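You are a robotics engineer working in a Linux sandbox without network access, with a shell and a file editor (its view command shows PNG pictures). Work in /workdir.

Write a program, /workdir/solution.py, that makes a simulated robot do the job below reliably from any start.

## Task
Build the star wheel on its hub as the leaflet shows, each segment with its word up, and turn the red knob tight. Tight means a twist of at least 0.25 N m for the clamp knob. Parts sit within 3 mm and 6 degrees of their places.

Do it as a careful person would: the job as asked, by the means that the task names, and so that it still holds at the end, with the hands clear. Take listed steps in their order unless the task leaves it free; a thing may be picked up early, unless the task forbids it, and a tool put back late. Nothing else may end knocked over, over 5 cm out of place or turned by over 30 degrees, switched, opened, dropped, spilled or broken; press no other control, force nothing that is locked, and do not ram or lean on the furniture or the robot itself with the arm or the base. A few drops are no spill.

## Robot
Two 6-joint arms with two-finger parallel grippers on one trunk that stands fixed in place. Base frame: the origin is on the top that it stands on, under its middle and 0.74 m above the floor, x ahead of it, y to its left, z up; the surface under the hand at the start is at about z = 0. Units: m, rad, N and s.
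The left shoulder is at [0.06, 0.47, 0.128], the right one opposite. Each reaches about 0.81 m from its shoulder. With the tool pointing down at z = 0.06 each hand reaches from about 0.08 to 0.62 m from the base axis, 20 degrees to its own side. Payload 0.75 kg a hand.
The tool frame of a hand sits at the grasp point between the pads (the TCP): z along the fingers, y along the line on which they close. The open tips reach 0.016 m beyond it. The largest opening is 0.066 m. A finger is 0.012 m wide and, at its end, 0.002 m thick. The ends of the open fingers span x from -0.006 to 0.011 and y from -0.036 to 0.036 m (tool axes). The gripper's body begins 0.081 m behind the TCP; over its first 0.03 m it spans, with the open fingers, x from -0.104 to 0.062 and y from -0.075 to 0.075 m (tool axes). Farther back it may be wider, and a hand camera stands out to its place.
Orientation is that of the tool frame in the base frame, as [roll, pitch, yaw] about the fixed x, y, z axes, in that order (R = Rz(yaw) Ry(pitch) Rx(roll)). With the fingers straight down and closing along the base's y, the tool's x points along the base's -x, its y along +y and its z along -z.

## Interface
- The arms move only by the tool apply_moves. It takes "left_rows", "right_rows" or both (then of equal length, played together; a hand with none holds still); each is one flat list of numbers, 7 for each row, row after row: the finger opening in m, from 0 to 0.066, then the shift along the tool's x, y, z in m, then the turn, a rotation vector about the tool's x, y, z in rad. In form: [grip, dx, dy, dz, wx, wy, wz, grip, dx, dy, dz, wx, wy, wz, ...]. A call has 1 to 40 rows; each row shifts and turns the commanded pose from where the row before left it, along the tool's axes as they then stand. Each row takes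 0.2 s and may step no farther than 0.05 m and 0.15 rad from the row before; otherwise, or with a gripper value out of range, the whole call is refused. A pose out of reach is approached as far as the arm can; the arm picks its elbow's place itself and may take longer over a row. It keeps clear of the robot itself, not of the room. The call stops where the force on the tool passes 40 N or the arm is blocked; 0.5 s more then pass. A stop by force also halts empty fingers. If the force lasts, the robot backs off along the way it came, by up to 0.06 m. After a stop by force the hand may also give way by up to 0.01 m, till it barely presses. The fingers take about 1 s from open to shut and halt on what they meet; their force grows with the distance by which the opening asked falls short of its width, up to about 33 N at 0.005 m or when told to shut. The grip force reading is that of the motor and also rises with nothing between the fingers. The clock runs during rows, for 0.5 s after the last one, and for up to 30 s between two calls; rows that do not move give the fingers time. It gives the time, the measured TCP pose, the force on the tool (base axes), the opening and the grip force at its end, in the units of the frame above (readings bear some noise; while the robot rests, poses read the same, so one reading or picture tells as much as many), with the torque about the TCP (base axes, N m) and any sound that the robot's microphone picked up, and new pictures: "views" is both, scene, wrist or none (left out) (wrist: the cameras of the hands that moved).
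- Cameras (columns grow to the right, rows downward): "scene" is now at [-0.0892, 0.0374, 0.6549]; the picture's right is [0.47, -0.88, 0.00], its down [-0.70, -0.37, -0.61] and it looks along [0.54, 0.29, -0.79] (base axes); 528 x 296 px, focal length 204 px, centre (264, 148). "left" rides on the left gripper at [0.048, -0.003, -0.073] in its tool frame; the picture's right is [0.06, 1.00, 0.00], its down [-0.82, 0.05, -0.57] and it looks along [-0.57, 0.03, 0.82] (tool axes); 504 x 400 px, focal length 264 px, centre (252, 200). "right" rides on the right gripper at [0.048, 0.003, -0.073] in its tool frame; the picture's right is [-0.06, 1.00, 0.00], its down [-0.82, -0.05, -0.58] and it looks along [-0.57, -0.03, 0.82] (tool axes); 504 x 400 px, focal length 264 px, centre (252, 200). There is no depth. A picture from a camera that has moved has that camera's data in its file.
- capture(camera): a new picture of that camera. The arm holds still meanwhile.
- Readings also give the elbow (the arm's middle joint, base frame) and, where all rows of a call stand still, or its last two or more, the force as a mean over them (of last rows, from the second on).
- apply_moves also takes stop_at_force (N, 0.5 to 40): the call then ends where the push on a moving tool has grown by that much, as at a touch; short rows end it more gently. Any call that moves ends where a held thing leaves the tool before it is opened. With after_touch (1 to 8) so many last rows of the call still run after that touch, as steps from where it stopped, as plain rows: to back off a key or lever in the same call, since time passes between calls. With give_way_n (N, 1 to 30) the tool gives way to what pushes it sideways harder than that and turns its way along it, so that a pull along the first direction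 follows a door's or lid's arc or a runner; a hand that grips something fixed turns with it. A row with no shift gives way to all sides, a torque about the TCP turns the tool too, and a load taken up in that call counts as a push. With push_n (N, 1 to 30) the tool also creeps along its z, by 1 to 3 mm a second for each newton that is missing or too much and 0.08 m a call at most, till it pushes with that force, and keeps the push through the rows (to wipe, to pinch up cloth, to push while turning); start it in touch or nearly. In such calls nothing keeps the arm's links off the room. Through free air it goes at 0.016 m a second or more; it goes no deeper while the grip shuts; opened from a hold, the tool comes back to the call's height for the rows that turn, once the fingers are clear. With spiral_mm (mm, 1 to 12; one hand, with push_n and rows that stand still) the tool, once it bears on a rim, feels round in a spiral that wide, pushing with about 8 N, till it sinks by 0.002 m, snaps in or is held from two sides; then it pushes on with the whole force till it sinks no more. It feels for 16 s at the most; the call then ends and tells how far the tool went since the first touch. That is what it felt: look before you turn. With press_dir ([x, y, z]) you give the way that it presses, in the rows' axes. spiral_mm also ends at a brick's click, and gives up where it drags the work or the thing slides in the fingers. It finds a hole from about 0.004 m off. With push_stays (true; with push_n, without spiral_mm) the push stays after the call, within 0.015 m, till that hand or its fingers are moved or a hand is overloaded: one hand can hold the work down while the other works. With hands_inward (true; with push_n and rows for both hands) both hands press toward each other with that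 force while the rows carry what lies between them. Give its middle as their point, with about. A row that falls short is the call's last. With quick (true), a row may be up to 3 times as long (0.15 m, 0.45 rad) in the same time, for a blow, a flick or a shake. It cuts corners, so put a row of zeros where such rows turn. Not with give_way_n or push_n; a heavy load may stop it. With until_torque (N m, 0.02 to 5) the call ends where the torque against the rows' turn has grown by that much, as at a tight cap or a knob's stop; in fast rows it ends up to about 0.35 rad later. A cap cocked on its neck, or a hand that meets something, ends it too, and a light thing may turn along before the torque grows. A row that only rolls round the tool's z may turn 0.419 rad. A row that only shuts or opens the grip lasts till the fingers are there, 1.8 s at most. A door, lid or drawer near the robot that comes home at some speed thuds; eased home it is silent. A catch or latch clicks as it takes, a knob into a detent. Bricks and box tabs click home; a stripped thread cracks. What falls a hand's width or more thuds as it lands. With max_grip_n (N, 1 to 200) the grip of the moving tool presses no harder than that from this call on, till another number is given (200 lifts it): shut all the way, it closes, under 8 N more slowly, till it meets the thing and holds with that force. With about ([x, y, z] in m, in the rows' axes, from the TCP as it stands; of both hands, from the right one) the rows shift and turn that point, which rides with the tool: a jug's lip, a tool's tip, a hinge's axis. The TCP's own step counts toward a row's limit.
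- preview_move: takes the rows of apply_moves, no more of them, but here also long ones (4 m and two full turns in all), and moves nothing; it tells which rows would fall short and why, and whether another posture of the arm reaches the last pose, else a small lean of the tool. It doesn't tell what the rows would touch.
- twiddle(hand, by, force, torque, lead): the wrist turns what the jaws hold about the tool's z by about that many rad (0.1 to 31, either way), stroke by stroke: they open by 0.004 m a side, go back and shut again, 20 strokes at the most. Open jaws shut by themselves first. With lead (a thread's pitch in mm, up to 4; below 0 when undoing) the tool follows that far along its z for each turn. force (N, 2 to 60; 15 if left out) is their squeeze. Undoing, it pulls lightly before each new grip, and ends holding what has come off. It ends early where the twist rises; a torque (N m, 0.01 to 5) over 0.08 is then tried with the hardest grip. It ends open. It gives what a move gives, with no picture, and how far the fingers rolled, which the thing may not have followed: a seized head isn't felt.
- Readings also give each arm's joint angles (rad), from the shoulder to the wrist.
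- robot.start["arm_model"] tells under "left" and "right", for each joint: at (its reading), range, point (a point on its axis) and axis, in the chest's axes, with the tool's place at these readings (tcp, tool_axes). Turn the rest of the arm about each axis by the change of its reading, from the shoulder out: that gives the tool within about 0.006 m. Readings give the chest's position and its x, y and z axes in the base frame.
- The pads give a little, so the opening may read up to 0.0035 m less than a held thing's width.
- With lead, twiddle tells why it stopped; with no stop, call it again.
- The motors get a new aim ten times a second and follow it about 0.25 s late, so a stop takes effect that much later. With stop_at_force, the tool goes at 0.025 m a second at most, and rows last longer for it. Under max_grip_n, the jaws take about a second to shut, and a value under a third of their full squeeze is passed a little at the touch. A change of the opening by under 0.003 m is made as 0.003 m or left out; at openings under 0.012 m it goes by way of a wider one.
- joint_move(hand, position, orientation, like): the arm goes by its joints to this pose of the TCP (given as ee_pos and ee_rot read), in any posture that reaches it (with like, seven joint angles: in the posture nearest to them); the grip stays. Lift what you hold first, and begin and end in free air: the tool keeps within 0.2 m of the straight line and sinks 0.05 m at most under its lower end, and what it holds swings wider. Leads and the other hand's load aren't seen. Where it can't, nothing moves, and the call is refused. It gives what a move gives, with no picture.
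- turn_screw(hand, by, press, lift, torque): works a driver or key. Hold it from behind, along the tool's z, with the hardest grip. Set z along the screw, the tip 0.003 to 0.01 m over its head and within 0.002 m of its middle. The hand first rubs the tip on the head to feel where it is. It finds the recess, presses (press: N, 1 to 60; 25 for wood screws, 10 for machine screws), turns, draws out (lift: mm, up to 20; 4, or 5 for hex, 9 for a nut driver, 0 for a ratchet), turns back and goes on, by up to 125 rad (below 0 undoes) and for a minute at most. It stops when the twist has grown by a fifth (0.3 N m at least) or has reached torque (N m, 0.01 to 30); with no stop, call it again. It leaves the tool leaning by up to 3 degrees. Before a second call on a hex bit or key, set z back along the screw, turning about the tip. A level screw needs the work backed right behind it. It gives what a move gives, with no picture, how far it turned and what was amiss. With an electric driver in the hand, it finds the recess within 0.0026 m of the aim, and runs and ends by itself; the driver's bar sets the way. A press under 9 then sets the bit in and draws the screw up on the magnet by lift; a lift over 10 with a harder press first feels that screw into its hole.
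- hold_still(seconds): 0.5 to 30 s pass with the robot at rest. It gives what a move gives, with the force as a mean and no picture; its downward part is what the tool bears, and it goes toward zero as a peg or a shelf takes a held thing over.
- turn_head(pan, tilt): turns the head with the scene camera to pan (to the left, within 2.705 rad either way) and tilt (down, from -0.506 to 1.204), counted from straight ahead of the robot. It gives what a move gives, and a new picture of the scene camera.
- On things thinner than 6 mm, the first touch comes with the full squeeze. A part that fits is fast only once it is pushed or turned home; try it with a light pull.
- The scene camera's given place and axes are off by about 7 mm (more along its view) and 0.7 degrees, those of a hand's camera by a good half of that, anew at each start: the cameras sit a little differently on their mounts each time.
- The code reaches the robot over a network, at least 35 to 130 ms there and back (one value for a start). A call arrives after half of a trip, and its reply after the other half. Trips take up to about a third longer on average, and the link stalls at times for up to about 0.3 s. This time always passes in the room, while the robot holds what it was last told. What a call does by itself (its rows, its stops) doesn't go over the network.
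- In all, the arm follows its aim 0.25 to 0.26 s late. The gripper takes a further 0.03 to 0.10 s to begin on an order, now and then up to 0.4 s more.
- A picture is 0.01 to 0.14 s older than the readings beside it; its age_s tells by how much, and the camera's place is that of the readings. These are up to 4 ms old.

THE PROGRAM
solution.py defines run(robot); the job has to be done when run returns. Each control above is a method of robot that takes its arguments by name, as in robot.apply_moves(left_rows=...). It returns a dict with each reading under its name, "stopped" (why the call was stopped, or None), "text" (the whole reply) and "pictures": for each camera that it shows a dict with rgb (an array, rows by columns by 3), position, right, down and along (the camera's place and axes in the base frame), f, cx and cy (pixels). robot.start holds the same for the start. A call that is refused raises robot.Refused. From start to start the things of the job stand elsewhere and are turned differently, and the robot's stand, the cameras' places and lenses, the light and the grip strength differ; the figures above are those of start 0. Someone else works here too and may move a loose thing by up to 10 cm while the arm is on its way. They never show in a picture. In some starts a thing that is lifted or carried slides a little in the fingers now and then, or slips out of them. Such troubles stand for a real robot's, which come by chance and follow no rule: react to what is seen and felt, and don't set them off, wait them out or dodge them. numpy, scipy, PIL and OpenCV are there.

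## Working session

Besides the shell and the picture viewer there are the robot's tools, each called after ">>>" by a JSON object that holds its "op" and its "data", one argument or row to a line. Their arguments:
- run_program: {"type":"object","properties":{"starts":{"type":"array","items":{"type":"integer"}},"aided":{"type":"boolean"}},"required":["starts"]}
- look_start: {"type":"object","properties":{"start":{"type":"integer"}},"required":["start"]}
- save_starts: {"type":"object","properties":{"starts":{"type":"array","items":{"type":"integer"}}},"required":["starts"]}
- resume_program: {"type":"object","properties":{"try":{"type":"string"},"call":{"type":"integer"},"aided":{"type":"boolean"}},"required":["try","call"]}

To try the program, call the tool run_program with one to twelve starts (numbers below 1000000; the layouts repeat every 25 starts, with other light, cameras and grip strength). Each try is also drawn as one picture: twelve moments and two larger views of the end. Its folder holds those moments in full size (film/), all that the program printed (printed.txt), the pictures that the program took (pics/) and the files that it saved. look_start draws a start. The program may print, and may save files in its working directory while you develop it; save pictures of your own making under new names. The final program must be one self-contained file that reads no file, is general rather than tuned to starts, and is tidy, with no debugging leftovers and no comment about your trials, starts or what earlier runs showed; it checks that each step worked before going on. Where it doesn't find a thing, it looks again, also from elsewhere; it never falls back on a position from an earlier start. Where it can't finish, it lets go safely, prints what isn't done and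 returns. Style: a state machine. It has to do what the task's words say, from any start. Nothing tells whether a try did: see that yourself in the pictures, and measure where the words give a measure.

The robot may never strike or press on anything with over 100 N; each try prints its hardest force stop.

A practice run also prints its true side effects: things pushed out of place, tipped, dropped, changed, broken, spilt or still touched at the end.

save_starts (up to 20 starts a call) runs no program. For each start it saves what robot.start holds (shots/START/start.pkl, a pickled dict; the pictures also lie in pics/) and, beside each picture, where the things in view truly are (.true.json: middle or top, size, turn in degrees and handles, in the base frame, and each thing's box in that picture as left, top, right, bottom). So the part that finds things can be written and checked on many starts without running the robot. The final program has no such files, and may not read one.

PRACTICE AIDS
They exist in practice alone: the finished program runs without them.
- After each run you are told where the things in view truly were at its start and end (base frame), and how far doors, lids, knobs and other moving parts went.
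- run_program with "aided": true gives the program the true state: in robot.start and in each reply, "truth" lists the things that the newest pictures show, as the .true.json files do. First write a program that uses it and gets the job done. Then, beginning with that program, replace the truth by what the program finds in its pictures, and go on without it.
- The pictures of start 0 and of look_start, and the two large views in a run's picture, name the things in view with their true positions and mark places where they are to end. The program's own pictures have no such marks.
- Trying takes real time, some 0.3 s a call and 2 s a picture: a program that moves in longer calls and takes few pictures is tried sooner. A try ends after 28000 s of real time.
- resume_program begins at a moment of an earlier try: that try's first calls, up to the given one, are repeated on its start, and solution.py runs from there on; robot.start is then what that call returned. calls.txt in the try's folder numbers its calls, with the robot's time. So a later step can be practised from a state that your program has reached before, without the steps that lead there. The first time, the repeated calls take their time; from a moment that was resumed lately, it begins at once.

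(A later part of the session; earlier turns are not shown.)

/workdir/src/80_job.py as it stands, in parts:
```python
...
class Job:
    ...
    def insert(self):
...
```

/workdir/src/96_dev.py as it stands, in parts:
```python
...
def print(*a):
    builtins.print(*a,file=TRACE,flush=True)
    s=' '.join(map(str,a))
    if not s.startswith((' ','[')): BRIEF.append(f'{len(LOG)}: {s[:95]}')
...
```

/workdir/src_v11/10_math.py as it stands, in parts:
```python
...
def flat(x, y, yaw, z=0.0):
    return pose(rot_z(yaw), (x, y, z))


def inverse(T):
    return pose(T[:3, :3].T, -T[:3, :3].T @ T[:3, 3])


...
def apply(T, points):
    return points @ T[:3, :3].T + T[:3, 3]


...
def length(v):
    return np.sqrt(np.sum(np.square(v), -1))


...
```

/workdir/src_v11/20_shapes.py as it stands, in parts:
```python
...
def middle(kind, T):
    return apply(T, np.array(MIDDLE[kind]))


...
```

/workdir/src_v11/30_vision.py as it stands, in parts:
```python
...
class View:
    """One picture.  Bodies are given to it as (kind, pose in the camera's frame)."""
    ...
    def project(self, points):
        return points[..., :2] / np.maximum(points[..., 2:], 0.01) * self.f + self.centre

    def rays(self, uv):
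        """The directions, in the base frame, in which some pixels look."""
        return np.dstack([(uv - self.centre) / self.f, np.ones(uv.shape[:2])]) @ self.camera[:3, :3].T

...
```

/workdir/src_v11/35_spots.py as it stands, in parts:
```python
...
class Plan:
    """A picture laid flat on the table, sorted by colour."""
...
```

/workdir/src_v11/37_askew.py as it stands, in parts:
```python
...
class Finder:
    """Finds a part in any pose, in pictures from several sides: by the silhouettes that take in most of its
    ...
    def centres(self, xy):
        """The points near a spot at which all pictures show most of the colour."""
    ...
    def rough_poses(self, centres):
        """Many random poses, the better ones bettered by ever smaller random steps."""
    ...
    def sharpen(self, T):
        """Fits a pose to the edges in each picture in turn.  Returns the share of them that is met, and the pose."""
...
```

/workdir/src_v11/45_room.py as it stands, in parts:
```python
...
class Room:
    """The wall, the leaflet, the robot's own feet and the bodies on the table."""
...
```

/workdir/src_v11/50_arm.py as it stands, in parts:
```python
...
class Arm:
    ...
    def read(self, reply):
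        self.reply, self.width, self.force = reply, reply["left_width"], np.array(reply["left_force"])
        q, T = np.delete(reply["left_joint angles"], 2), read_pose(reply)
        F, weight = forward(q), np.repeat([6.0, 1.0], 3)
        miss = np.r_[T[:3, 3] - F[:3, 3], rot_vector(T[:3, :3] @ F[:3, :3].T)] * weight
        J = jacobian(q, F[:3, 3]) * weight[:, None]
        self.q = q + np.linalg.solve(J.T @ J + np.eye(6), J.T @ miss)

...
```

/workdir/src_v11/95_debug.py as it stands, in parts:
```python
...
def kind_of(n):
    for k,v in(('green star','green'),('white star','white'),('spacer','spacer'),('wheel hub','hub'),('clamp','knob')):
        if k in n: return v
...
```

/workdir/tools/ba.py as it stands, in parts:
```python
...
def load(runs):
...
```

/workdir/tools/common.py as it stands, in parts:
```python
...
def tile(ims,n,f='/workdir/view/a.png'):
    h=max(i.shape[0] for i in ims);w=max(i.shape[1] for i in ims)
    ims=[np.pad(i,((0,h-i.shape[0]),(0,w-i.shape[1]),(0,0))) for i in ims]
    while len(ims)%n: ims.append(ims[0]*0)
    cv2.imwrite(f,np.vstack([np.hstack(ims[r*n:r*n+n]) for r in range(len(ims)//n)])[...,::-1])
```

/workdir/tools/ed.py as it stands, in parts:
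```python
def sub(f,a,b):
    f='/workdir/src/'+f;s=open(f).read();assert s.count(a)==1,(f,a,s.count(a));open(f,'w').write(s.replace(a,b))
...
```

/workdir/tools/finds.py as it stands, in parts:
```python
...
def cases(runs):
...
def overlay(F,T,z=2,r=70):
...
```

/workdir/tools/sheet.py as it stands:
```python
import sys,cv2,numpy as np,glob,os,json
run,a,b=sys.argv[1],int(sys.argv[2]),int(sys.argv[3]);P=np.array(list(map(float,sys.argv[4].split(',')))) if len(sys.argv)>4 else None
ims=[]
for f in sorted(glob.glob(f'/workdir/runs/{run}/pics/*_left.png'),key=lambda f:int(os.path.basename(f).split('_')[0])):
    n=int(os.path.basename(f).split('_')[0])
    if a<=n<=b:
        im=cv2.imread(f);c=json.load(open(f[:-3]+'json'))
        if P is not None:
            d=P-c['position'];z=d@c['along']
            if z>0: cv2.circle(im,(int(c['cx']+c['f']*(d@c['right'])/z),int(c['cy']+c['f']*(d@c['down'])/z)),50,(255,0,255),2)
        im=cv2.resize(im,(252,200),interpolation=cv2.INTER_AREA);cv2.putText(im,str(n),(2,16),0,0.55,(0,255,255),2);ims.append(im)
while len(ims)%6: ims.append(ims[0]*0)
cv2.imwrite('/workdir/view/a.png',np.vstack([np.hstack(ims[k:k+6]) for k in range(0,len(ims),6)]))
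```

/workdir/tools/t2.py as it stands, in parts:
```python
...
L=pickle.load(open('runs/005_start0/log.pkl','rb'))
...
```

```bash
cd /workdir && cat src/37_askew.py && ls tools && python3 tools/sheet.py 051_start11002 530 580 0.233,0.043,0.033; ls runs/051_start11002/pics | head -50
```

```text
# ---------------------------------------------------------------- parts that lie askew

INK = {"green": 0.3, "white": -0.03}


@functools.lru_cache(None)
def convex_pieces(kind):
    """The corners of convex pieces that together make up a thing."""
    found = []
    for solid in SOLIDS[kind]:
        if isinstance(solid, Rods):
            rings = [arc(solid.radius, 0, 2 * PI, 12, centre) for centre in solid.centres]
        else:
            rings = [solid.outline]
            if kind in SEGMENTS:
                rings = [solid.outline[np.abs(heading(solid.outline.T) - a) < 0.58] for a in (-PI / 3, 0, PI / 3)]
            rings = [cv2.approxPolyDP(cv2.convexHull(ring.astype(np.float32)), 0.0008, True)[:, 0] for ring in rings]
        found += [np.vstack([at_height(ring, solid.z0), at_height(ring, solid.z1)]) for ring in rings]
    return found


def shows_word(view, kind, T, others):
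    """Whether the face of a segment that is turned to the camera bears the word; None if it can't be seen well.
    The poses are in the camera's frame."""
    eye = inverse(T)[:3, 3] - (WORD_RADIUS, 0, 0.007)
    rows = WORD_RADIUS + np.array([-0.008, -0.007, -0.0015, 0, 0.0015, 0.007, 0.008])
    face = SOLIDS[kind][0].z1 * (eye[2] > 0)
    points = apply(T, np.array([[(x, y, face) for y in np.linspace(-0.009, 0.009, 25)] for x in rows]))
    uv = view.project(points)
    shown = view.lookup(view.free, uv).all() and view.in_sight(points.reshape(-1, 3), others).all()
    if not shown or abs(eye[2]) < 0.5 * length(eye):
        return None
    red = np.log(cv2.remap(view.rgb[..., 0], uv.astype(np.float32), None, cv2.INTER_LINEAR) + 8).mean(1)
    ink = (red[2:5].mean() - np.array([red[:2].mean(), red[5:].mean()])) / INK[kind]
    return True if ink.min() > 1 else False if abs(ink.mean()) < 0.55 and length(eye) < 0.19 else None


class Finder:
    """Finds a part in any pose, in pictures from several sides: by the silhouettes that take in most of its
    colour, and then by the edges."""
    SHRINK, REACH, APART = 3, 0.09, 0.006
    COLOURS = {"green": "green", "knob": "knob", "spacer": "dark", "white": "pale", "hub": "pale"}

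    def __init__(self, kind, views, bodies, room):
        self.kind, self.views, self.bodies, self.room = kind, views, bodies, room
        self.pieces = [piece - MIDDLE[kind] for piece in convex_pieces(kind)]
        self.weights = [self.weigh(view) for view in views]
        self.random = np.random.default_rng(0)

    def silhouette(self, pieces, shape):
        mask = np.zeros(shape, np.uint8)
        for corners in pieces:
            cv2.fillConvexPoly(mask, cv2.convexHull(corners), 1, shift=3)
        return mask

    def cells(self, view, points):
        """Where world points lie in a shrunk picture, in eighths of a pixel."""
        uv = view.project(apply(inverse(view.camera), points))
        return np.round(((uv + 0.5) / self.SHRINK - 0.5) * 8).astype(np.int32)

    def weigh(self, view):
        """How much each pixel speaks for the part being there: little where something known has its colour."""
        shape = np.array(view.free.shape) // self.SHRINK
        height, width = shape * self.SHRINK
        rgb, free = (cv2.resize(image[:height, :width], tuple(shape[::-1]), interpolation=cv2.INTER_AREA)
                     for image in (view.rgb, view.free.astype(np.float32)))
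        masks = colour_masks(rgb, Plan(view, 0.0).mat_colour)
        bodies = [(kind, T) for kind, T in self.bodies if (inverse(view.camera) @ T)[2, 3] > 0.1]
        same_colour = {self.kind} if self.kind in ("green", "knob") else set(SOLIDS) - {"green"}
        known, alike = (self.silhouette([self.cells(view, apply(T, piece)) for kind, T in bodies if kind in kinds
                                         for piece in convex_pieces(kind)], shape) for kinds in (SOLIDS, same_colour))
        fixtures = self.room.meets(view.camera[:3, 3], view.rays((np.indices(shape[::-1]).T + 0.5) * self.SHRINK))
        known, alike = known | fixtures, alike | (fixtures & (len(same_colour) > 1))
        weights = np.where(known, -0.6, -1.0)
        if self.kind == "knob":
            weights[~masks["mat"] & (known == 0)] = 0.3
        colour = masks[self.COLOURS[self.kind]]
        weights[colour] = np.where(cv2.dilate(alike, np.ones((3, 3))), 0.1, 1.0)[colour]
        return (weights * (free > 0.9)).astype(np.float32)

    def scores(self, R, p):
        total = np.zeros(len(R))
        for view, weights in zip(self.views, self.weights):
            pieces = [self.cells(view, piece @ R.transpose(0, 2, 1) + p[:, None]) for piece in self.pieces]
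            total += [np.vdot(self.silhouette(corners, weights.shape), weights) for corners in zip(*pieces)]
        return total

    def centres(self, xy):
        """The points near a spot at which all pictures show most of the colour."""
        steps = np.arange(-self.REACH, self.REACH, 0.008)
        points = np.array(list(itertools.product(xy[0] + steps, xy[1] + steps, np.arange(0.008, 0.125, 0.008))))
        votes = [view.lookup(cv2.GaussianBlur(weights, (0, 0), 3), self.cells(view, points) / 8)
                 for view, weights in zip(self.views, self.weights)]
        votes = np.mean(votes, 0) + np.min(votes, 0)
        return points[np.argsort(-votes)[:60]] if votes.max() > 0 else None

    def above_table(self, R, p):
        lowest = (np.vstack(self.pieces) @ R.transpose(0, 2, 1))[..., 2].min(1) + p[:, 2]
        return p - np.minimum(lowest, 0)[:, None] * UP

    def best_of_each(self, R, p, scores, count):
        """The best poses, leaving out those that fill much the same space as a better one."""
        corners = np.vstack(self.pieces)
        corners = corners[np.linspace(0, len(corners) - 1, 24).astype(int)]
        chosen, clouds = [], np.empty((0, len(corners), 3))
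        for k in np.argsort(-scores):
            cloud = corners @ R[k].T + p[k]
            if np.all(length(clouds[:, :, None] - cloud).min(2).mean(1) > self.APART):
                chosen, clouds = chosen + [k], np.vstack([clouds, cloud[None]])
            if len(chosen) == count:
                break
        return chosen

    def rough_poses(self, centres):
        """Many random poses, the better ones bettered by ever smaller random steps."""
        R = Rotation.from_quat(self.random.normal(size=(3000, 4))).as_matrix()
        p = self.above_table(R, self.random.choice(centres, len(R)))
        scores = self.scores(R, p)
        for count, size in zip(np.geomspace(100, 10, 12).astype(int), np.geomspace(0.3, 0.03, 12)):
            best = self.best_of_each(R, p, scores, count)
            steps = self.random.normal(size=(len(best), 14, 6)) * size * (np.arange(14) > 0)[:, None]
            R = (Rotation.from_rotvec(steps[..., 3:].reshape(-1, 3)).as_matrix() @ np.repeat(R[best], 14, 0))
            p = self.above_table(R, (p[best, None] + 0.02 * steps[..., :3]).reshape(-1, 3))
            scores = self.scores(R, p)
            best = np.arange(len(best)) * 14 + scores.reshape(-1, 14).argmax(1)
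            R, p, scores = R[best], p[best], scores[best]
        return [pose(turn, place) @ pose(p=-np.array(MIDDLE[self.kind])) for turn, place in zip(R, p)]

    def sharpen(self, T):
        """Fits a pose to the edges in each picture in turn.  Returns the share of them that is met, and the pose."""
        for shift, turn, reach in ((0.004, 0.12, 10), (0.002, 0.05, 7), (0.001, 0.02, 4)):
            doubt, fits = loose_spread(self.kind, shift, turn), []
            for view in self.views:
                guess = inverse(view.camera) @ T
                fits.append(view.fit([(self.kind, IDENTITY)], guess, doubt, view.from_here(self.bodies), reach))
                T = view.camera @ fits[-1].T
                doubt = np.linalg.inv(np.linalg.inv(doubt) + fits[-1].information)
                doubt += loose_spread(self.kind, 0.0007, 0.01)
        return sum(fit.hits for fit in fits) / (sum(fit.count for fit in fits) + 10), T

    def locate(self, xy):
        centres = self.centres(xy)
        if centres is None:
            return None
        share, T = max((self.sharpen(T) for T in self.rough_poses(centres)), key=lambda found: found[0])
        return T if share > 0.7 else None
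audit.py
ba.py
calls.py
common.py
ed.py
fails.py
finds.py
kfit.py
knobaudit.py
knocks.py
lay.py
lay2.py
mc.py
mont.py
moves.py
replay.py
sheet.py
t1.py
t10.py
t11.py
t12.py
t13.py
t14.py
t15.py
t16.py
t17.py
t18.py
t19.py
t2.py
t20.py
t3.py
t4.py
t40.py
t41.py
t42.py
t43.py
t44.py
t45.py
t46.py
t47.py
t48.py
t5.py
t50.py
t51.py
t52.py
t53.py
t6.py
t7.py
t8.py
t9.py
teeth.py
tidy1.py
tr.sh
words.py
525_left.json
525_left.png
526_scene.json
526_scene.png
527_scene.json
527_scene.png
528_scene.json
528_scene.png
530_scene.json
530_scene.png
532_scene.json
532_scene.png
534_left.json
534_left.png
536_scene.json
536_scene.png
538_left.json
538_left.png
540_left.json
540_left.png
542_left.json
542_left.png
544_left.json
544_left.png
546_left.json
546_left.png
548_left.json
548_left.png
550_left.json
550_left.png
553_left.json
553_left.png
555_left.json
555_left.png
557_scene.json
557_scene.png
559_left.json
559_left.png
560_scene.json
560_scene.png
562_left.json
562_left.png
563_scene.json
563_scene.png
566_left.json
566_left.png
575_left.json
575_left.png
576_scene.json
576_scene.png
```

```bash
cd /workdir && python3 tools/sheet.py 051_start11002 574 640 0.233,0.043,0.033; cat tools/finds.py
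```

```text
import sys
exec(open('/workdir/tools/common.py').read())
def cases(runs):
    for run in runs:
        d=sorted(glob.glob(f'/workdir/runs/{run}*'))[0]
        L=pickle.load(open(d+'/log.pkl','rb'))
        for k,(kind,vs,bodies,xy,T) in enumerate(pickle.load(open(d+'/finds.pkl','rb'))):
            views=[]
            for i,cam,free in vs:
                v=View(L[i][2]['pictures']['left']);v.camera,v.free=cam,free;views.append(v)
            tr=[t for i,_,_ in vs for t in L[i][2].get('truth') or [] if kind_of(t['name'])==kind and length(np.array(t['centre'][:2])-xy)<0.07]
            yield run,k,kind,views,bodies,xy,T,(tr[0]['centre'],tr[0]['tilt']) if tr else None
def overlay(F,T,z=2,r=70):
    ims=[]
    for v in F.views:
        o=big(v,z);Tc=inverse(v.camera)@T
        p,_=v.visible_edges([(F.kind,IDENTITY)],Tc,[(k,inverse(v.camera)@B) for k,B in F.bodies])
        if len(p): dots(o,v.project(apply(Tc,p)),z)
        c=np.clip((v.project(middle(F.kind,Tc))*z).astype(int),r*z,np.array(o.shape[1::-1])-r*z)
        ims.append(o[c[1]-r*z:c[1]+r*z,c[0]-r*z:c[0]+r*z])
    return ims
if __name__=='__main__':
    ims=[]
    for run,k,kind,views,bodies,xy,T,tr in cases([a.split(':')[0] for a in sys.argv[1:]]):
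        want=[a for a in sys.argv[1:] if a.startswith(run)][0]
        if ':' in want and str(k) not in want.split(':')[1].split(','): continue
        t=time.process_time();print(run,k,kind,xy.round(3),tr,end=' ')
        F=Finder(kind,views,bodies);T=F.locate(xy);print('      cpu',round(time.process_time()-t,1))
        if T is not None: ims+=overlay(F,T)
    if ims: tile(ims,4)
```

View /workdir/view/a.png

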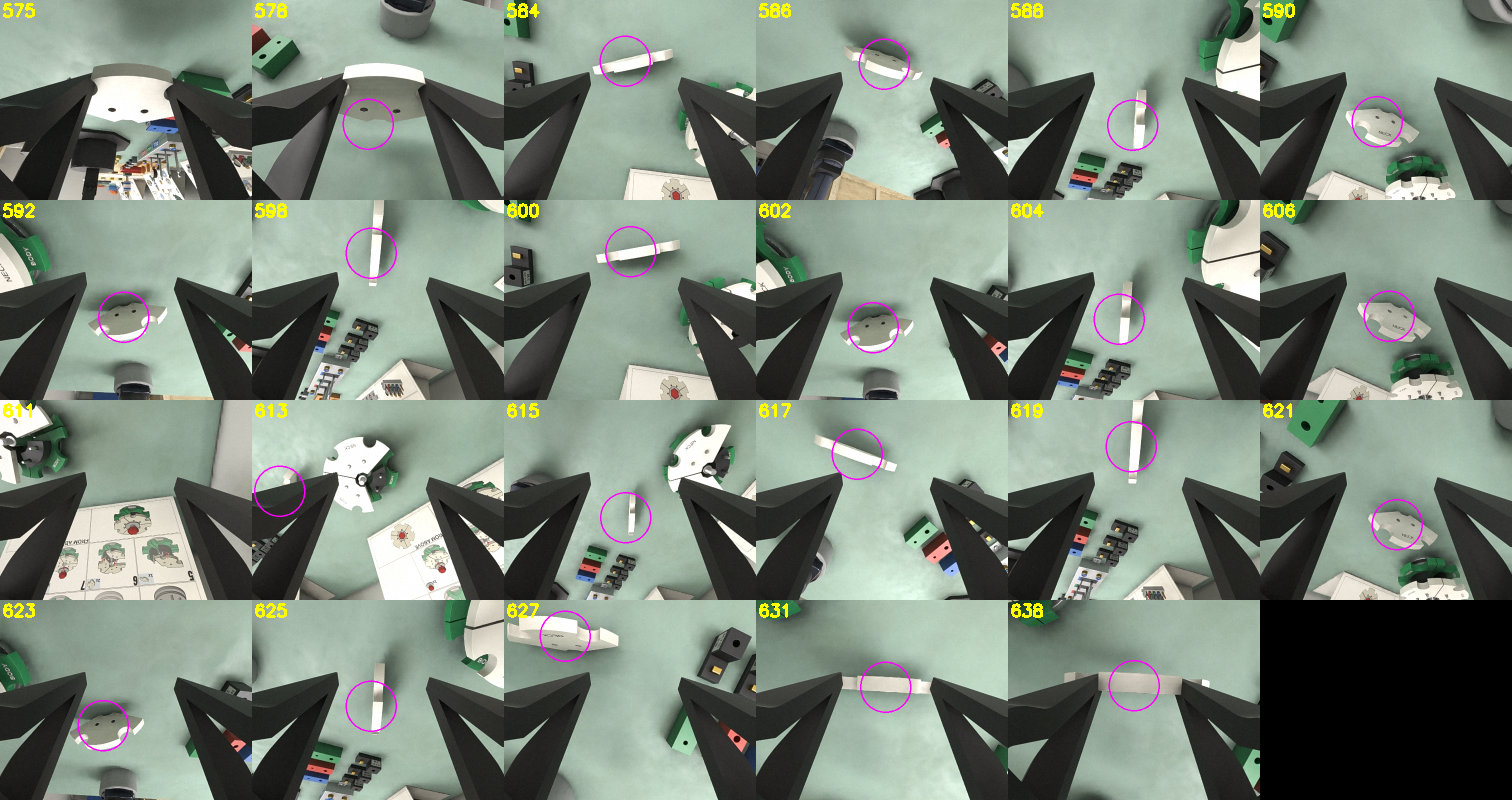

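```bash
cd /workdir && cat src/35_spots.py | sed -n 1,60p; cat > /tmp/f.py <<'E'
import sys
exec(open('/workdir/tools/finds.py').read().split("if __name__")[0])
class NoRoom:
    def meets(s,eye,rays): return np.zeros(rays.shape[:-1],bool)
ims=[]
for run,k,kind,views,bodies,xy,T,tr in cases(['051_start11002']):
    F=Finder(kind,views,bodies,NoRoom())
    c=F.centres(xy);res=sorted((F.sharpen(T) for T in F.rough_poses(c)),key=lambda f:-f[0])
    print(k,xy,tr,T is None,[round(r[0],2) for r in res],res[0][1][2])
    ims+=overlay(F,res[0][1])
    ims+=[cv2.resize(np.repeat(((w+1)*127).astype(np.uint8)[...,None],3,2),(280,280*133//168)) for w in F.weights]
tile(ims,8)
E
python3 /tmp/f.py
```

```text
# ---------------------------------------------------------------- things by their colour

def colour_masks(rgb, mat_colour):
    """Where a picture has the colour of each kind of thing, judged against the mat's."""
    red, green, blue = cv2.split(np.log((rgb + 8) / (mat_colour + 8)))
    light, greenness, redness = (red + green + blue) / 3, green - (red + blue) / 2, red - green
    pale = (greenness < -0.055) & (light > -0.6) & (redness < 0.5)
    return {"mat": (np.abs(greenness) < 0.055) & (light > -0.6), "green": greenness > 0.17, "knob": redness > 0.55,
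            "spacer": (light < -0.5) & (greenness < 0.1) & (redness < 0.5),
            "pale": pale, "white": pale & (light > 0.15), "hub": pale & (light < 0.1),
            "dark": ((greenness < -0.055) & (light < 0) | (greenness < 0.1) & (light < -1.1)) & (redness < 0.5)}


class Plan:
    """A picture laid flat on the table, sorted by colour."""
    CELL = 0.003
    BLOB = {"green": (0.027, 0.075), "white": (0.028, 0.075), "spacer": (0.018, 0.045), "knob": (0.016, 0.04),
            "hub": (0.045, 0.08)}

    def __init__(self, view, z):
        self.xy = np.stack(np.meshgrid(np.arange(-0.06, 0.8, self.CELL), np.arange(-0.25, 0.75, self.CELL),
                                       indexing="ij"), -1)
        uv = view.project(apply(inverse(view.camera), np.dstack([self.xy, np.full(self.xy.shape[:2], z)])))
        self.valid = view.lookup(view.free, uv) > 0
        rgb = cv2.remap(view.rgb, uv.astype(np.float32), None, cv2.INTER_LINEAR)
        centre = self.valid & (np.abs(self.xy - (0.3, 0.2)).max(-1) < 0.25) & (length(self.xy - SHOULDER[:2]) > 0.17)
        self.mat_colour = np.median(rgb[centre if centre.any() else ~self.valid], 0)
        self.masks = {name: mask & self.valid for name, mask in colour_masks(rgb, self.mat_colour).items()}
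        self.mat = self.masks["mat"]

    def spots(self, kind, colours, allowed):
        """The middles of patches that have a kind's size and the colours of some kinds, with a score each."""
        mask = (np.any([self.masks[colour] for colour in colours], 0) & allowed(self.xy)).astype(np.float32)
        inner, outer = np.array(self.BLOB[kind]) / self.CELL
        r = length(np.indices((2 * int(outer) + 9,) * 2).T - int(outer) - 4)
        disc, ring = r < inner, (r > outer) & (r < outer + 4)
        kernel = disc / disc.sum() - 1.5 * ring / ring.sum()
        score = cv2.GaussianBlur(cv2.filter2D(mask, -1, kernel), (0, 0), inner / 4)
        found = []
        while score.max() > 0.25:
            peak = self.xy.reshape(-1, 2)[score.argmax()]
            found.append((float(score.max()), peak))
            score[length(self.xy - peak) < 2.2 * inner * self.CELL] = 0
        return found

    def odd_patches(self, allowed):
        """The middles of all patches that aren't the mat, with a low score each."""
        odd = self.opened(self.valid & ~self.mat & allowed(self.xy), 3)
        _, _, stats, middles = cv2.connectedComponentsWithStats(odd)
        areas = stats[1:, cv2.CC_STAT_AREA] * self.CELL ** 2
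        return [(0.3 + 20 * min(area, 0.002), self.xy[round(row), round(column)])
                for (column, row), area in zip(middles[1:], areas) if area > 0.0003]

    def wall(self):
        """The foot of the wall on the left: a frame with x along it and y into it."""
        rows = [(xy[0, 0], xy[np.flatnonzero(row)[-1], 1]) for xy, row in zip(self.xy, self.opened(self.mat, 5))
                if row.any() and 0.2 < xy[0, 0] < 0.6]
        slope, y = robust_line(np.array(rows) - (0.35, 0))
        return flat(0.35, y + self.CELL / 2, np.arctan(slope))
0 [0.2267 0.0413] ([0.23, 0.042, 0.033], 90) True [0.3, 0.24, 0.23, 0.0, 0.0, 0.0, 0.0, 0.0, 0.0, 0.0] [-0.9876  0.1129 -0.1096  0.0751]
1 [0.252 0.038] ([0.23, 0.042, 0.033], 90) True [0.62, 0.57, 0.55, 0.52, 0.51, 0.5, 0.5, 0.49, 0.46, 0.45] [0.7298 0.2985 0.615  0.0787]
2 [0.249 0.011] ([0.23, 0.042, 0.033], 90) False [0.96, 0.96, 0.58, 0.57, 0.57, 0.55, 0.51, 0.49, 0.49, 0.44] [ 1.      0.0074  0.0033 -0.0081]
```

View /workdir/view/a.png

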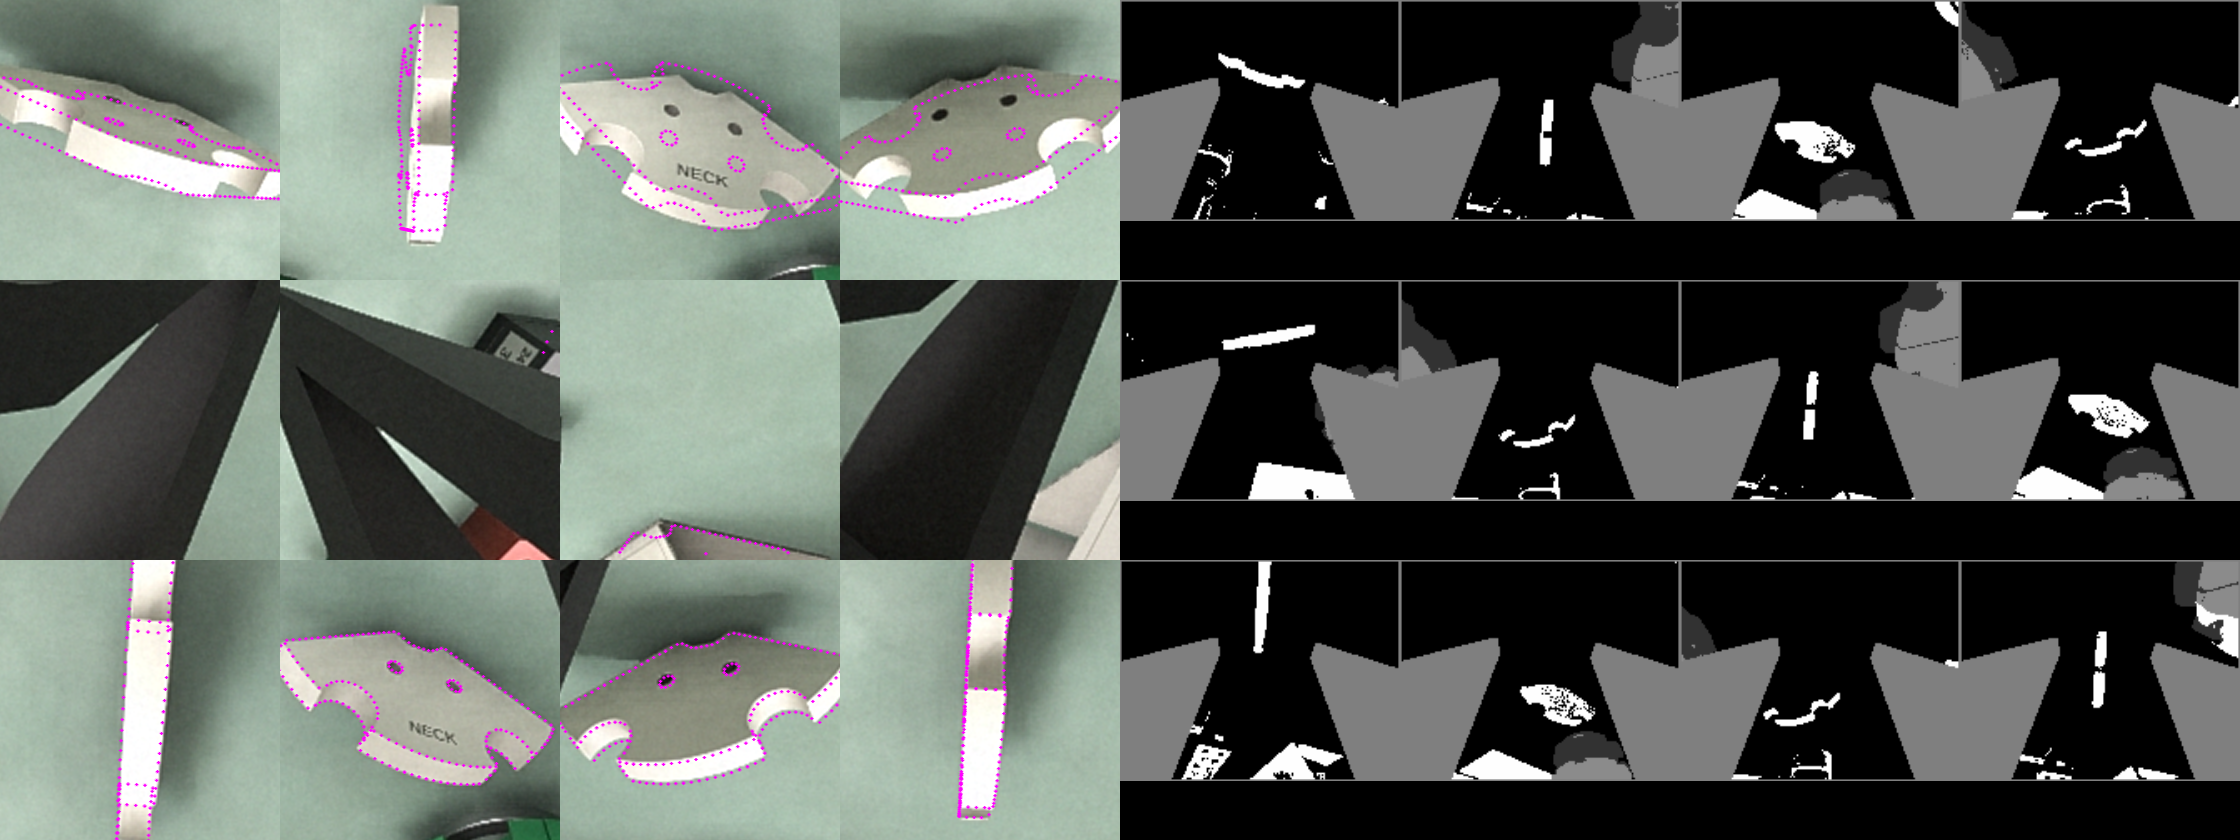

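```bash
cd /workdir && nproc && cat > tools/findbench.py <<'E'
import sys
exec(open('/workdir/tools/finds.py').read().split("if __name__")[0])
import multiprocessing as mp
def room_for(run):
    r=Room();r.wall=flat(0.35,0.62,0);r.doubt=0.006
    return r
CACHE='/tmp/findcases.pkl'
def build():
    out=[]
    for d in sorted(glob.glob('/workdir/runs/0*')):
        f=d+'/finds.pkl'
        if not os.path.exists(f) or os.path.getsize(f)<100 or not os.path.exists(d+'/log.pkl'): continue
        try: F=pickle.load(open(f,'rb'));L=pickle.load(open(d+'/log.pkl','rb'))
        except Exception as e: print(d,e);continue
        for k,(kind,vs,bodies,xy,T) in enumerate(F):
            tr=[t for i,_,_ in vs for t in L[i][2].get('truth') or [] if kind_of(t['name'])==kind and length(np.array(t['centre'][:2])-xy)<0.07]
            if tr: out.append((os.path.basename(d),k,kind,[(L[i][2]['pictures']['left'],cam,free) for i,cam,free in vs],bodies,xy,T,tr[0]['centre'],tr[0]['tilt']))
    pickle.dump(out,open(CACHE,'wb'));return out
C=pickle.load(open(CACHE,'rb')) if os.path.exists(CACHE) else build()
def mk(c):
    views=[]
    for p,cam,free in c[3]:
        v=View(p);v.camera,v.free=cam,free;views.append(v)
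    return Finder(c[2],views,c[4],room_for(c[0]))
def one(i):
    c=C[i];F=mk(c);ce=F.centres(c[5])
    if ce is None: return (i,0,None)
    s,T=max((F.sharpen(T) for T in F.rough_poses(ce)),key=lambda f:f[0])
    return (i,s,T)
if __name__=='__main__':
    kinds=sys.argv[2].split(',')
    idx=[i for i,c in enumerate(C) if c[2] in kinds]
    print(collections.Counter(c[2] for c in C))
    with mp.Pool(int(os.environ.get('J',4))) as p: R=p.map(one,idx,1)
    pickle.dump(R,open(f'/tmp/fb_{sys.argv[1]}.pkl','wb'))
    ok=0
    for i,s,T in R:
        c=C[i];e=9 if T is None else length(middle(c[2],T)-c[7]);good=s>0.7 and e<0.012;ok+=good
        if not good: print(i,c[0],c[1],c[2],c[7],c[8],'share',round(s,2),'err',round(e,3))
    print(ok,'of',len(R))
E
export OMP_NUM_THREADS=1 OPENBLAS_NUM_THREADS=1; time python3 tools/findbench.py old white,hub
```

```text
2
Counter({'spacer': 62, 'green': 49, 'white': 22, 'knob': 6, 'hub': 3})
10 027_start106 0 hub [0.303, 0.257, 0.046] 0 share 0.88 err 0.018
13 028_start2 2 white [0.353, 0.329, 0.033] 90 share 0 err 9
14 028_start2 3 white [0.27, 0.233, 0.07] 0 share 0.3 err 0.051
15 028_start2 4 white [0.27, 0.233, 0.07] 0 share 0.24 err 0.035
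16 028_start2 5 white [0.353, 0.329, 0.033] 90 share 0 err 9
17 028_start2 6 white [0.27, 0.233, 0.07] 0 share 0.23 err 0.041
18 028_start2 7 white [0.27, 0.233, 0.07] 0 share 0.23 err 0.03
19 028_start2 8 white [0.353, 0.329, 0.033] 90 share 0.28 err 0.192
20 028_start2 9 white [0.353, 0.329, 0.033] 90 share 0.21 err 0.139
69 029_start305 1 white [0.328, 0.279, 0.07] 0 share 0.25 err 0.067
70 029_start305 3 white [0.328, 0.279, 0.07] 0 share 0.27 err 0.069
75 033_start5009 0 hub [0.407, 0.2, 0.046] 0 share 0.9 err 0.018
76 038_start5008 0 hub [0.323, 0.211, 0.046] 0 share 0.92 err 0.018
82 045_start9107 4 white [0.447, 0.038, 0.006] 0 share 0.28 err 0.153
84 045_start9107 7 white [0.326, 0.036, 0.006] 0 share 0.95 err 0.114
91 045_start9110 1 white [0.454, -0.01, 0.006] 0 share 0.29 err 0.125
92 045_start9110 2 white [0.308, 0.022, 0.006] 0 share 0.94 err 0.138
102 050_start11002 1 white [0.315, 0.179, 0.07] 0 share 0.28 err 0.112
120 050_start11010 16 white [0.303, 0.073, 0.033] 90 share 0.37 err 0.136
121 050_start11010 17 white [0.303, 0.073, 0.033] 90 share 0.92 err 0.013
140 051_start11002 1 white [0.23, 0.042, 0.033] 90 share 0.62 err 0.171
4 of 25
real	0m56.981s
user	1m36.231s
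sys	0m4.152s
```

```bash
cd /workdir && cat > /tmp/f.py <<'E'
import sys
exec(open('/workdir/tools/findbench.py').read().split("if __name__=='__main__':\n    kinds")[0])
for i,c in enumerate(C):
    if c[2]=='white' and c[8] not in(0,): print(i,c[0],c[1],c[7],c[8],c[6] is None)
ims=[]
for i in map(int,sys.argv[1:]):
    c=C[i];F=mk(c)
    for v in F.views:
        o=v.rgb.astype(np.uint8).copy();p=v.project(apply(inverse(v.camera),np.array(c[7])));cv2.circle(o,tuple(int(x) for x in p),60,(255,0,255),1)
        ims.append(cv2.resize(o,(210,166),interpolation=cv2.INTER_AREA))
    ims+=[cv2.resize(np.repeat(((w+1)*127).astype(np.uint8)[...,None],3,2),(210,166)) for w in F.weights]
tile(ims,8)
E
python3 /tmp/f.py 13 19 120 121 139 140
```

```text
13 028_start2 2 [0.353, 0.329, 0.033] 90 True
16 028_start2 5 [0.353, 0.329, 0.033] 90 True
19 028_start2 8 [0.353, 0.329, 0.033] 90 True
20 028_start2 9 [0.353, 0.329, 0.033] 90 True
63 028_start221 3 [0.461, 0.196, 0.023] 22 False
103 050_start11002 2 [0.113, 0.195, 0.033] 90 False
120 050_start11010 16 [0.303, 0.073, 0.033] 90 True
121 050_start11010 17 [0.303, 0.073, 0.033] 90 False
139 051_start11002 0 [0.23, 0.042, 0.033] 90 True
140 051_start11002 1 [0.23, 0.042, 0.033] 90 True
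141 051_start11002 2 [0.23, 0.042, 0.033] 90 False
```

View /workdir/view/a.png

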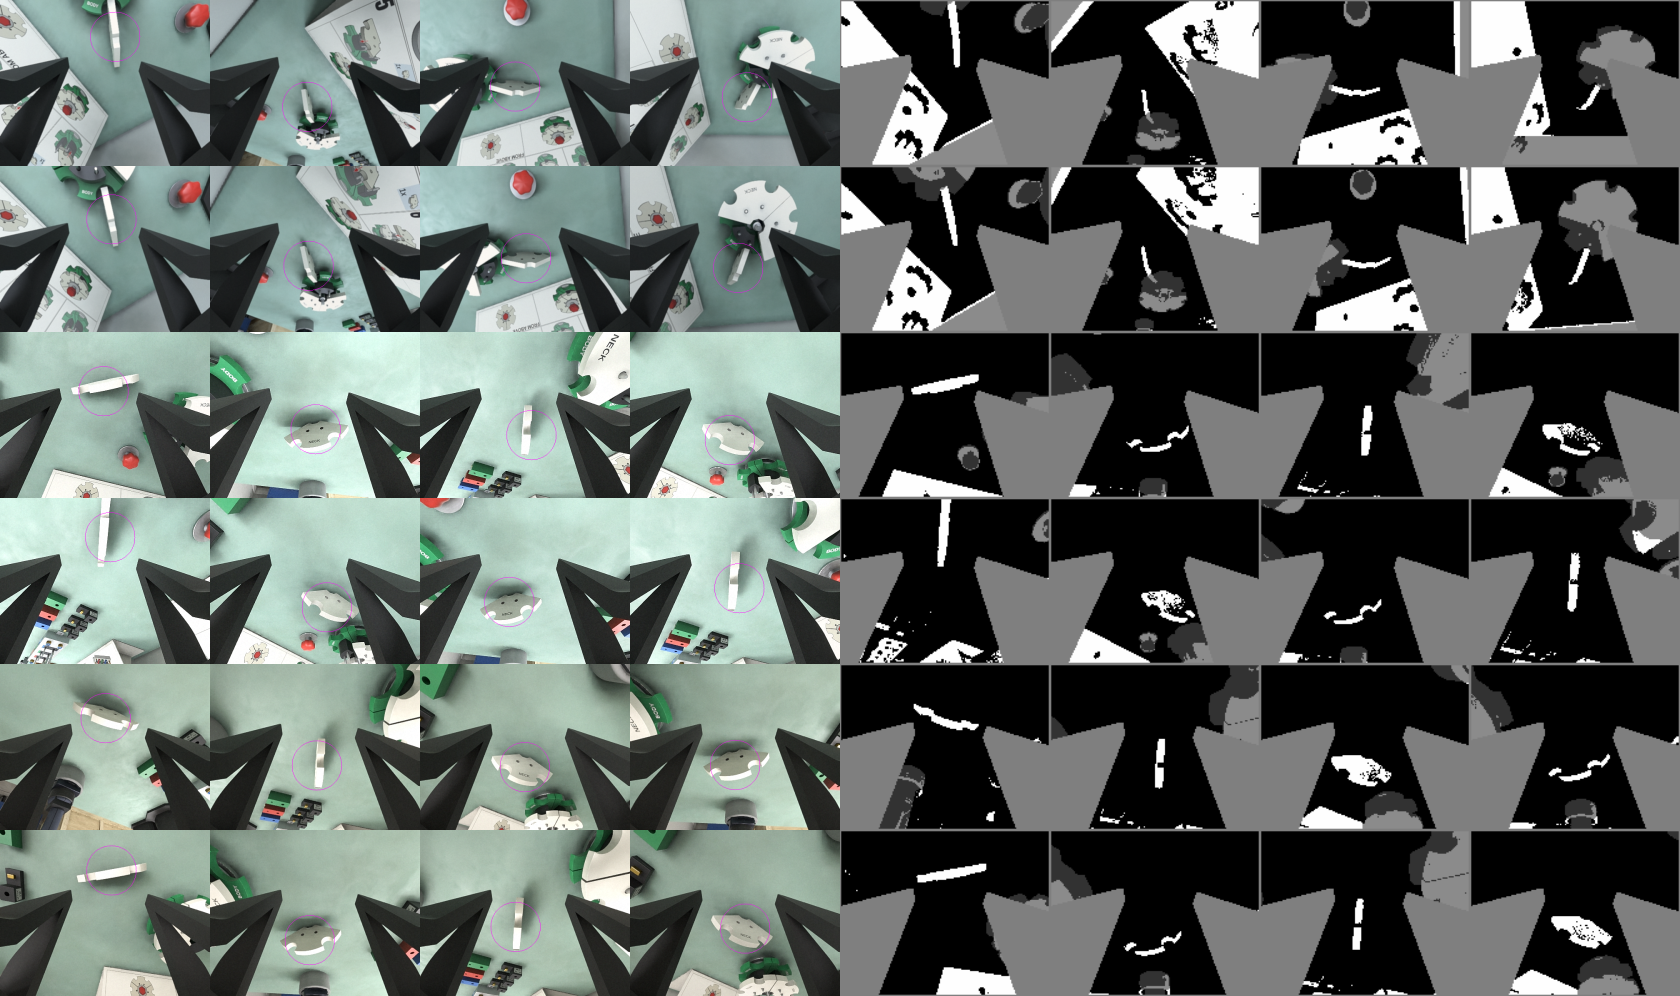

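```bash
cd /workdir && cat > /tmp/g.py <<'E'
import sys
exec(open('/workdir/tools/findbench.py').read().split("if __name__=='__main__':\n    kinds")[0])
ims=[]
for i,j in((13,2),(13,3),(19,2),(120,1),(120,3),(139,3),(140,1),(63,1)):
    c=C[i];F=mk(c);v=F.views[j]
    m=Plan(v,0.0).mat_colour
    rgb=cv2.GaussianBlur(v.rgb,(0,0),1.2)
    r,g,b=cv2.split(np.log((rgb+8)/(m+8)))
    p=np.clip(v.project(apply(inverse(v.camera),np.array(c[7]))).astype(int),100,(404,300))
    crop=lambda a:a[p[1]-100:p[1]+100,p[0]-100:p[0]+100]
    ims.append(crop(v.rgb.astype(np.uint8)))
    for a,s in((g-(r+b)/2,0.15),(r-b,0.2),(r-g,0.2),((r+g+b)/3,1)):
        x=np.clip(crop(a)/s,-1,1);ims.append(np.dstack([255*np.minimum(1,1+x),255*(1-np.abs(x)),255*np.minimum(1,1-x)]).astype(np.uint8))
tile(ims,10)
E
python3 /tmp/g.py
```

```text
(no output)
```

View /workdir/view/a.png

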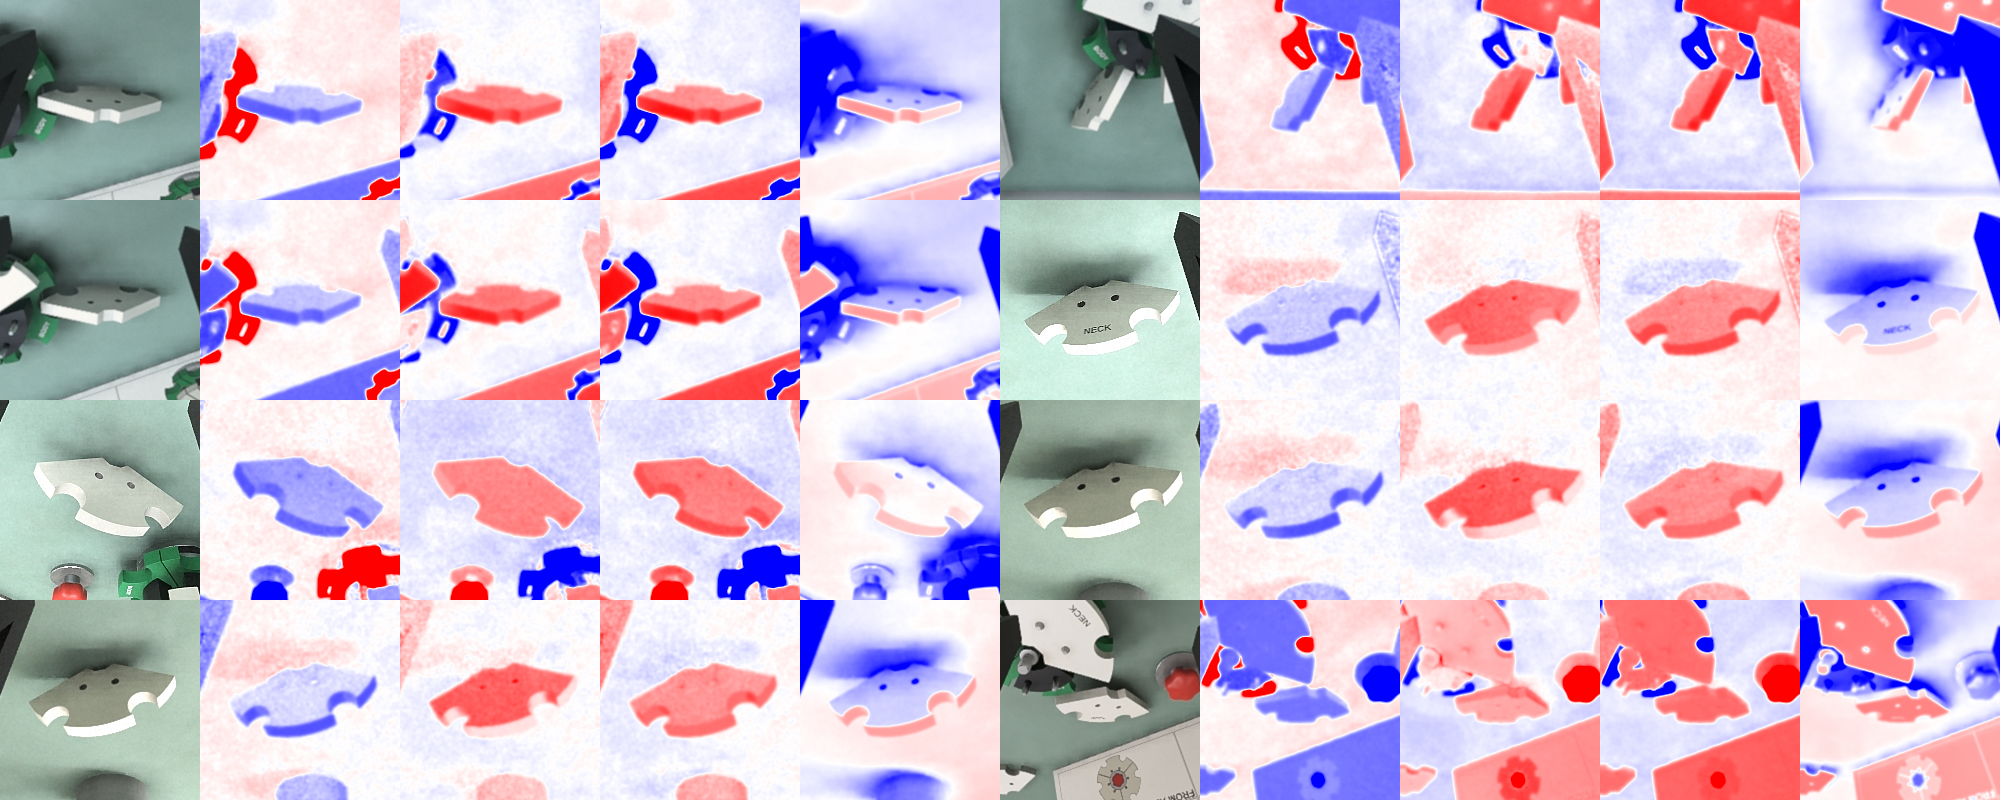

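```bash
cd /workdir && cat > /tmp/e.py <<'E'
import sys;sys.path.insert(0,'/workdir/tools')
from ed import *
sub('35_spots.py','''            "pale": pale, "white": pale & (light > 0.15), "hub": pale & (light < 0.1),
''','''            "pale": pale, "white": pale & (light > 0.15), "hub": pale & (light < 0.1),
            "pale or shaded": pale | (redness > 0.055) & (redness < 0.5) & (light > -0.9),
''')
sub('37_askew.py','''"white": "pale", "hub": "pale"}''','''"white": "pale or shaded", "hub": "pale"}''')
E
python3 /tmp/e.py; export OMP_NUM_THREADS=1 OPENBLAS_NUM_THREADS=1; time J=2 python3 tools/findbench.py new white
```

```text
Counter({'spacer': 62, 'green': 49, 'white': 22, 'knob': 6, 'hub': 3})
14 028_start2 3 white [0.27, 0.233, 0.07] 0 share 0.93 err 0.134
15 028_start2 4 white [0.27, 0.233, 0.07] 0 share 0.71 err 0.111
17 028_start2 6 white [0.27, 0.233, 0.07] 0 share 0.92 err 0.134
18 028_start2 7 white [0.27, 0.233, 0.07] 0 share 0.59 err 0.124
69 029_start305 1 white [0.328, 0.279, 0.07] 0 share 0.85 err 0.067
70 029_start305 3 white [0.328, 0.279, 0.07] 0 share 0.85 err 0.068
82 045_start9107 4 white [0.447, 0.038, 0.006] 0 share 0.94 err 0.015
84 045_start9107 7 white [0.326, 0.036, 0.006] 0 share 0.95 err 0.114
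91 045_start9110 1 white [0.454, -0.01, 0.006] 0 share 0.47 err 0.119
92 045_start9110 2 white [0.308, 0.022, 0.006] 0 share 0.94 err 0.138
102 050_start11002 1 white [0.315, 0.179, 0.07] 0 share 0.26 err 0.113
120 050_start11010 16 white [0.303, 0.073, 0.033] 90 share 0.9 err 0.014
121 050_start11010 17 white [0.303, 0.073, 0.033] 90 share 0.92 err 0.013
9 of 22
real	0m58.960s
user	1m50.218s
sys	0m1.271s
```

```bash
cd /workdir && export OMP_NUM_THREADS=1 OPENBLAS_NUM_THREADS=1; time J=2 python3 tools/findbench.py gs green,spacer,knob
```

```text
Counter({'spacer': 62, 'green': 49, 'white': 22, 'knob': 6, 'hub': 3})
71 029_start311 0 knob [0.396, 0.149, 0.094] 0 share 0.38 err 0.014
72 029_start311 2 knob [0.396, 0.149, 0.094] 0 share 0.9 err 0.013
78 045_start9107 0 green [0.491, 0.497, 0.007] 0 share 0.34 err 0.015
79 045_start9107 1 green [0.205, 0.388, 0.007] 0 share 0.34 err 0.022
80 045_start9107 2 green [0.356, 0.359, 0.007] 0 share 0.42 err 0.014
81 045_start9107 3 spacer [0.492, 0.159, 0.014] 0 share 0.56 err 0.012
83 045_start9107 6 spacer [0.146, 0.121, 0.014] 0 share 0.92 err 0.106
87 045_start9107 10 spacer [0.146, 0.121, 0.014] 0 share 0.61 err 0.128
88 045_start9107 12 spacer [0.219, 0.208, 0.014] 0 share 0.48 err 0.125
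89 045_start9107 14 spacer [0.146, 0.121, 0.014] 0 share 0.58 err 0.191
90 045_start9110 0 knob [0.462, 0.195, 0.018] 0 share 0.89 err 0.013
93 048_start10018 0 spacer [0.147, 0.335, 0.015] 90 share 0.57 err 0.004
99 049_start10018 0 spacer [0.147, 0.335, 0.015] 90 share 0.57 err 0.004
101 050_start11001 0 spacer [0.201, 0.289, 0.016] 90 share 0.84 err 0.014
110 050_start11010 2 spacer [0.158, 0.358, 0.015] 90 share 0.36 err 0.123
111 050_start11010 3 spacer [0.158, 0.358, 0.015] 90 share 0.35 err 0.128
112 050_start11010 6 spacer [0.158, 0.358, 0.015] 90 share 0.36 err 0.126
113 050_start11010 7 spacer [0.158, 0.358, 0.015] 90 share 0.3 err 0.129
114 050_start11010 9 spacer [0.158, 0.358, 0.015] 90 share 0.35 err 0.122
116 050_start11010 11 spacer [0.161, 0.359, 0.015] 90 share 0.35 err 0.121
125 050_start11013 3 spacer [0.247, 0.433, 0.02] 90 share 0.68 err 0.007
127 050_start11013 5 knob [0.471, 0.338, 0.025] 105 share 0 err 9
128 050_start11013 6 knob [0.471, 0.338, 0.025] 105 share 0.32 err 0.137
130 050_start11014 2 spacer [0.187, 0.526, 0.014] 0 share 0.35 err 0.185
132 050_start11014 4 spacer [0.213, 0.519, 0.015] 90 share 0.22 err 0.18
134 050_start11018 0 spacer [0.062, 0.321, 0.016] 90 share 0.21 err 0.154
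135 050_start11018 2 spacer [0.364, 0.143, 0.05] 0 share 0 err 9
90 of 117
real	3m32.902s
user	6m50.877s
sys	0m3.614s
```

```bash
cd /workdir && python3 /tmp/f.py 110 127 128 130 132 134 93 >/dev/null
```

```text
(no output)
```

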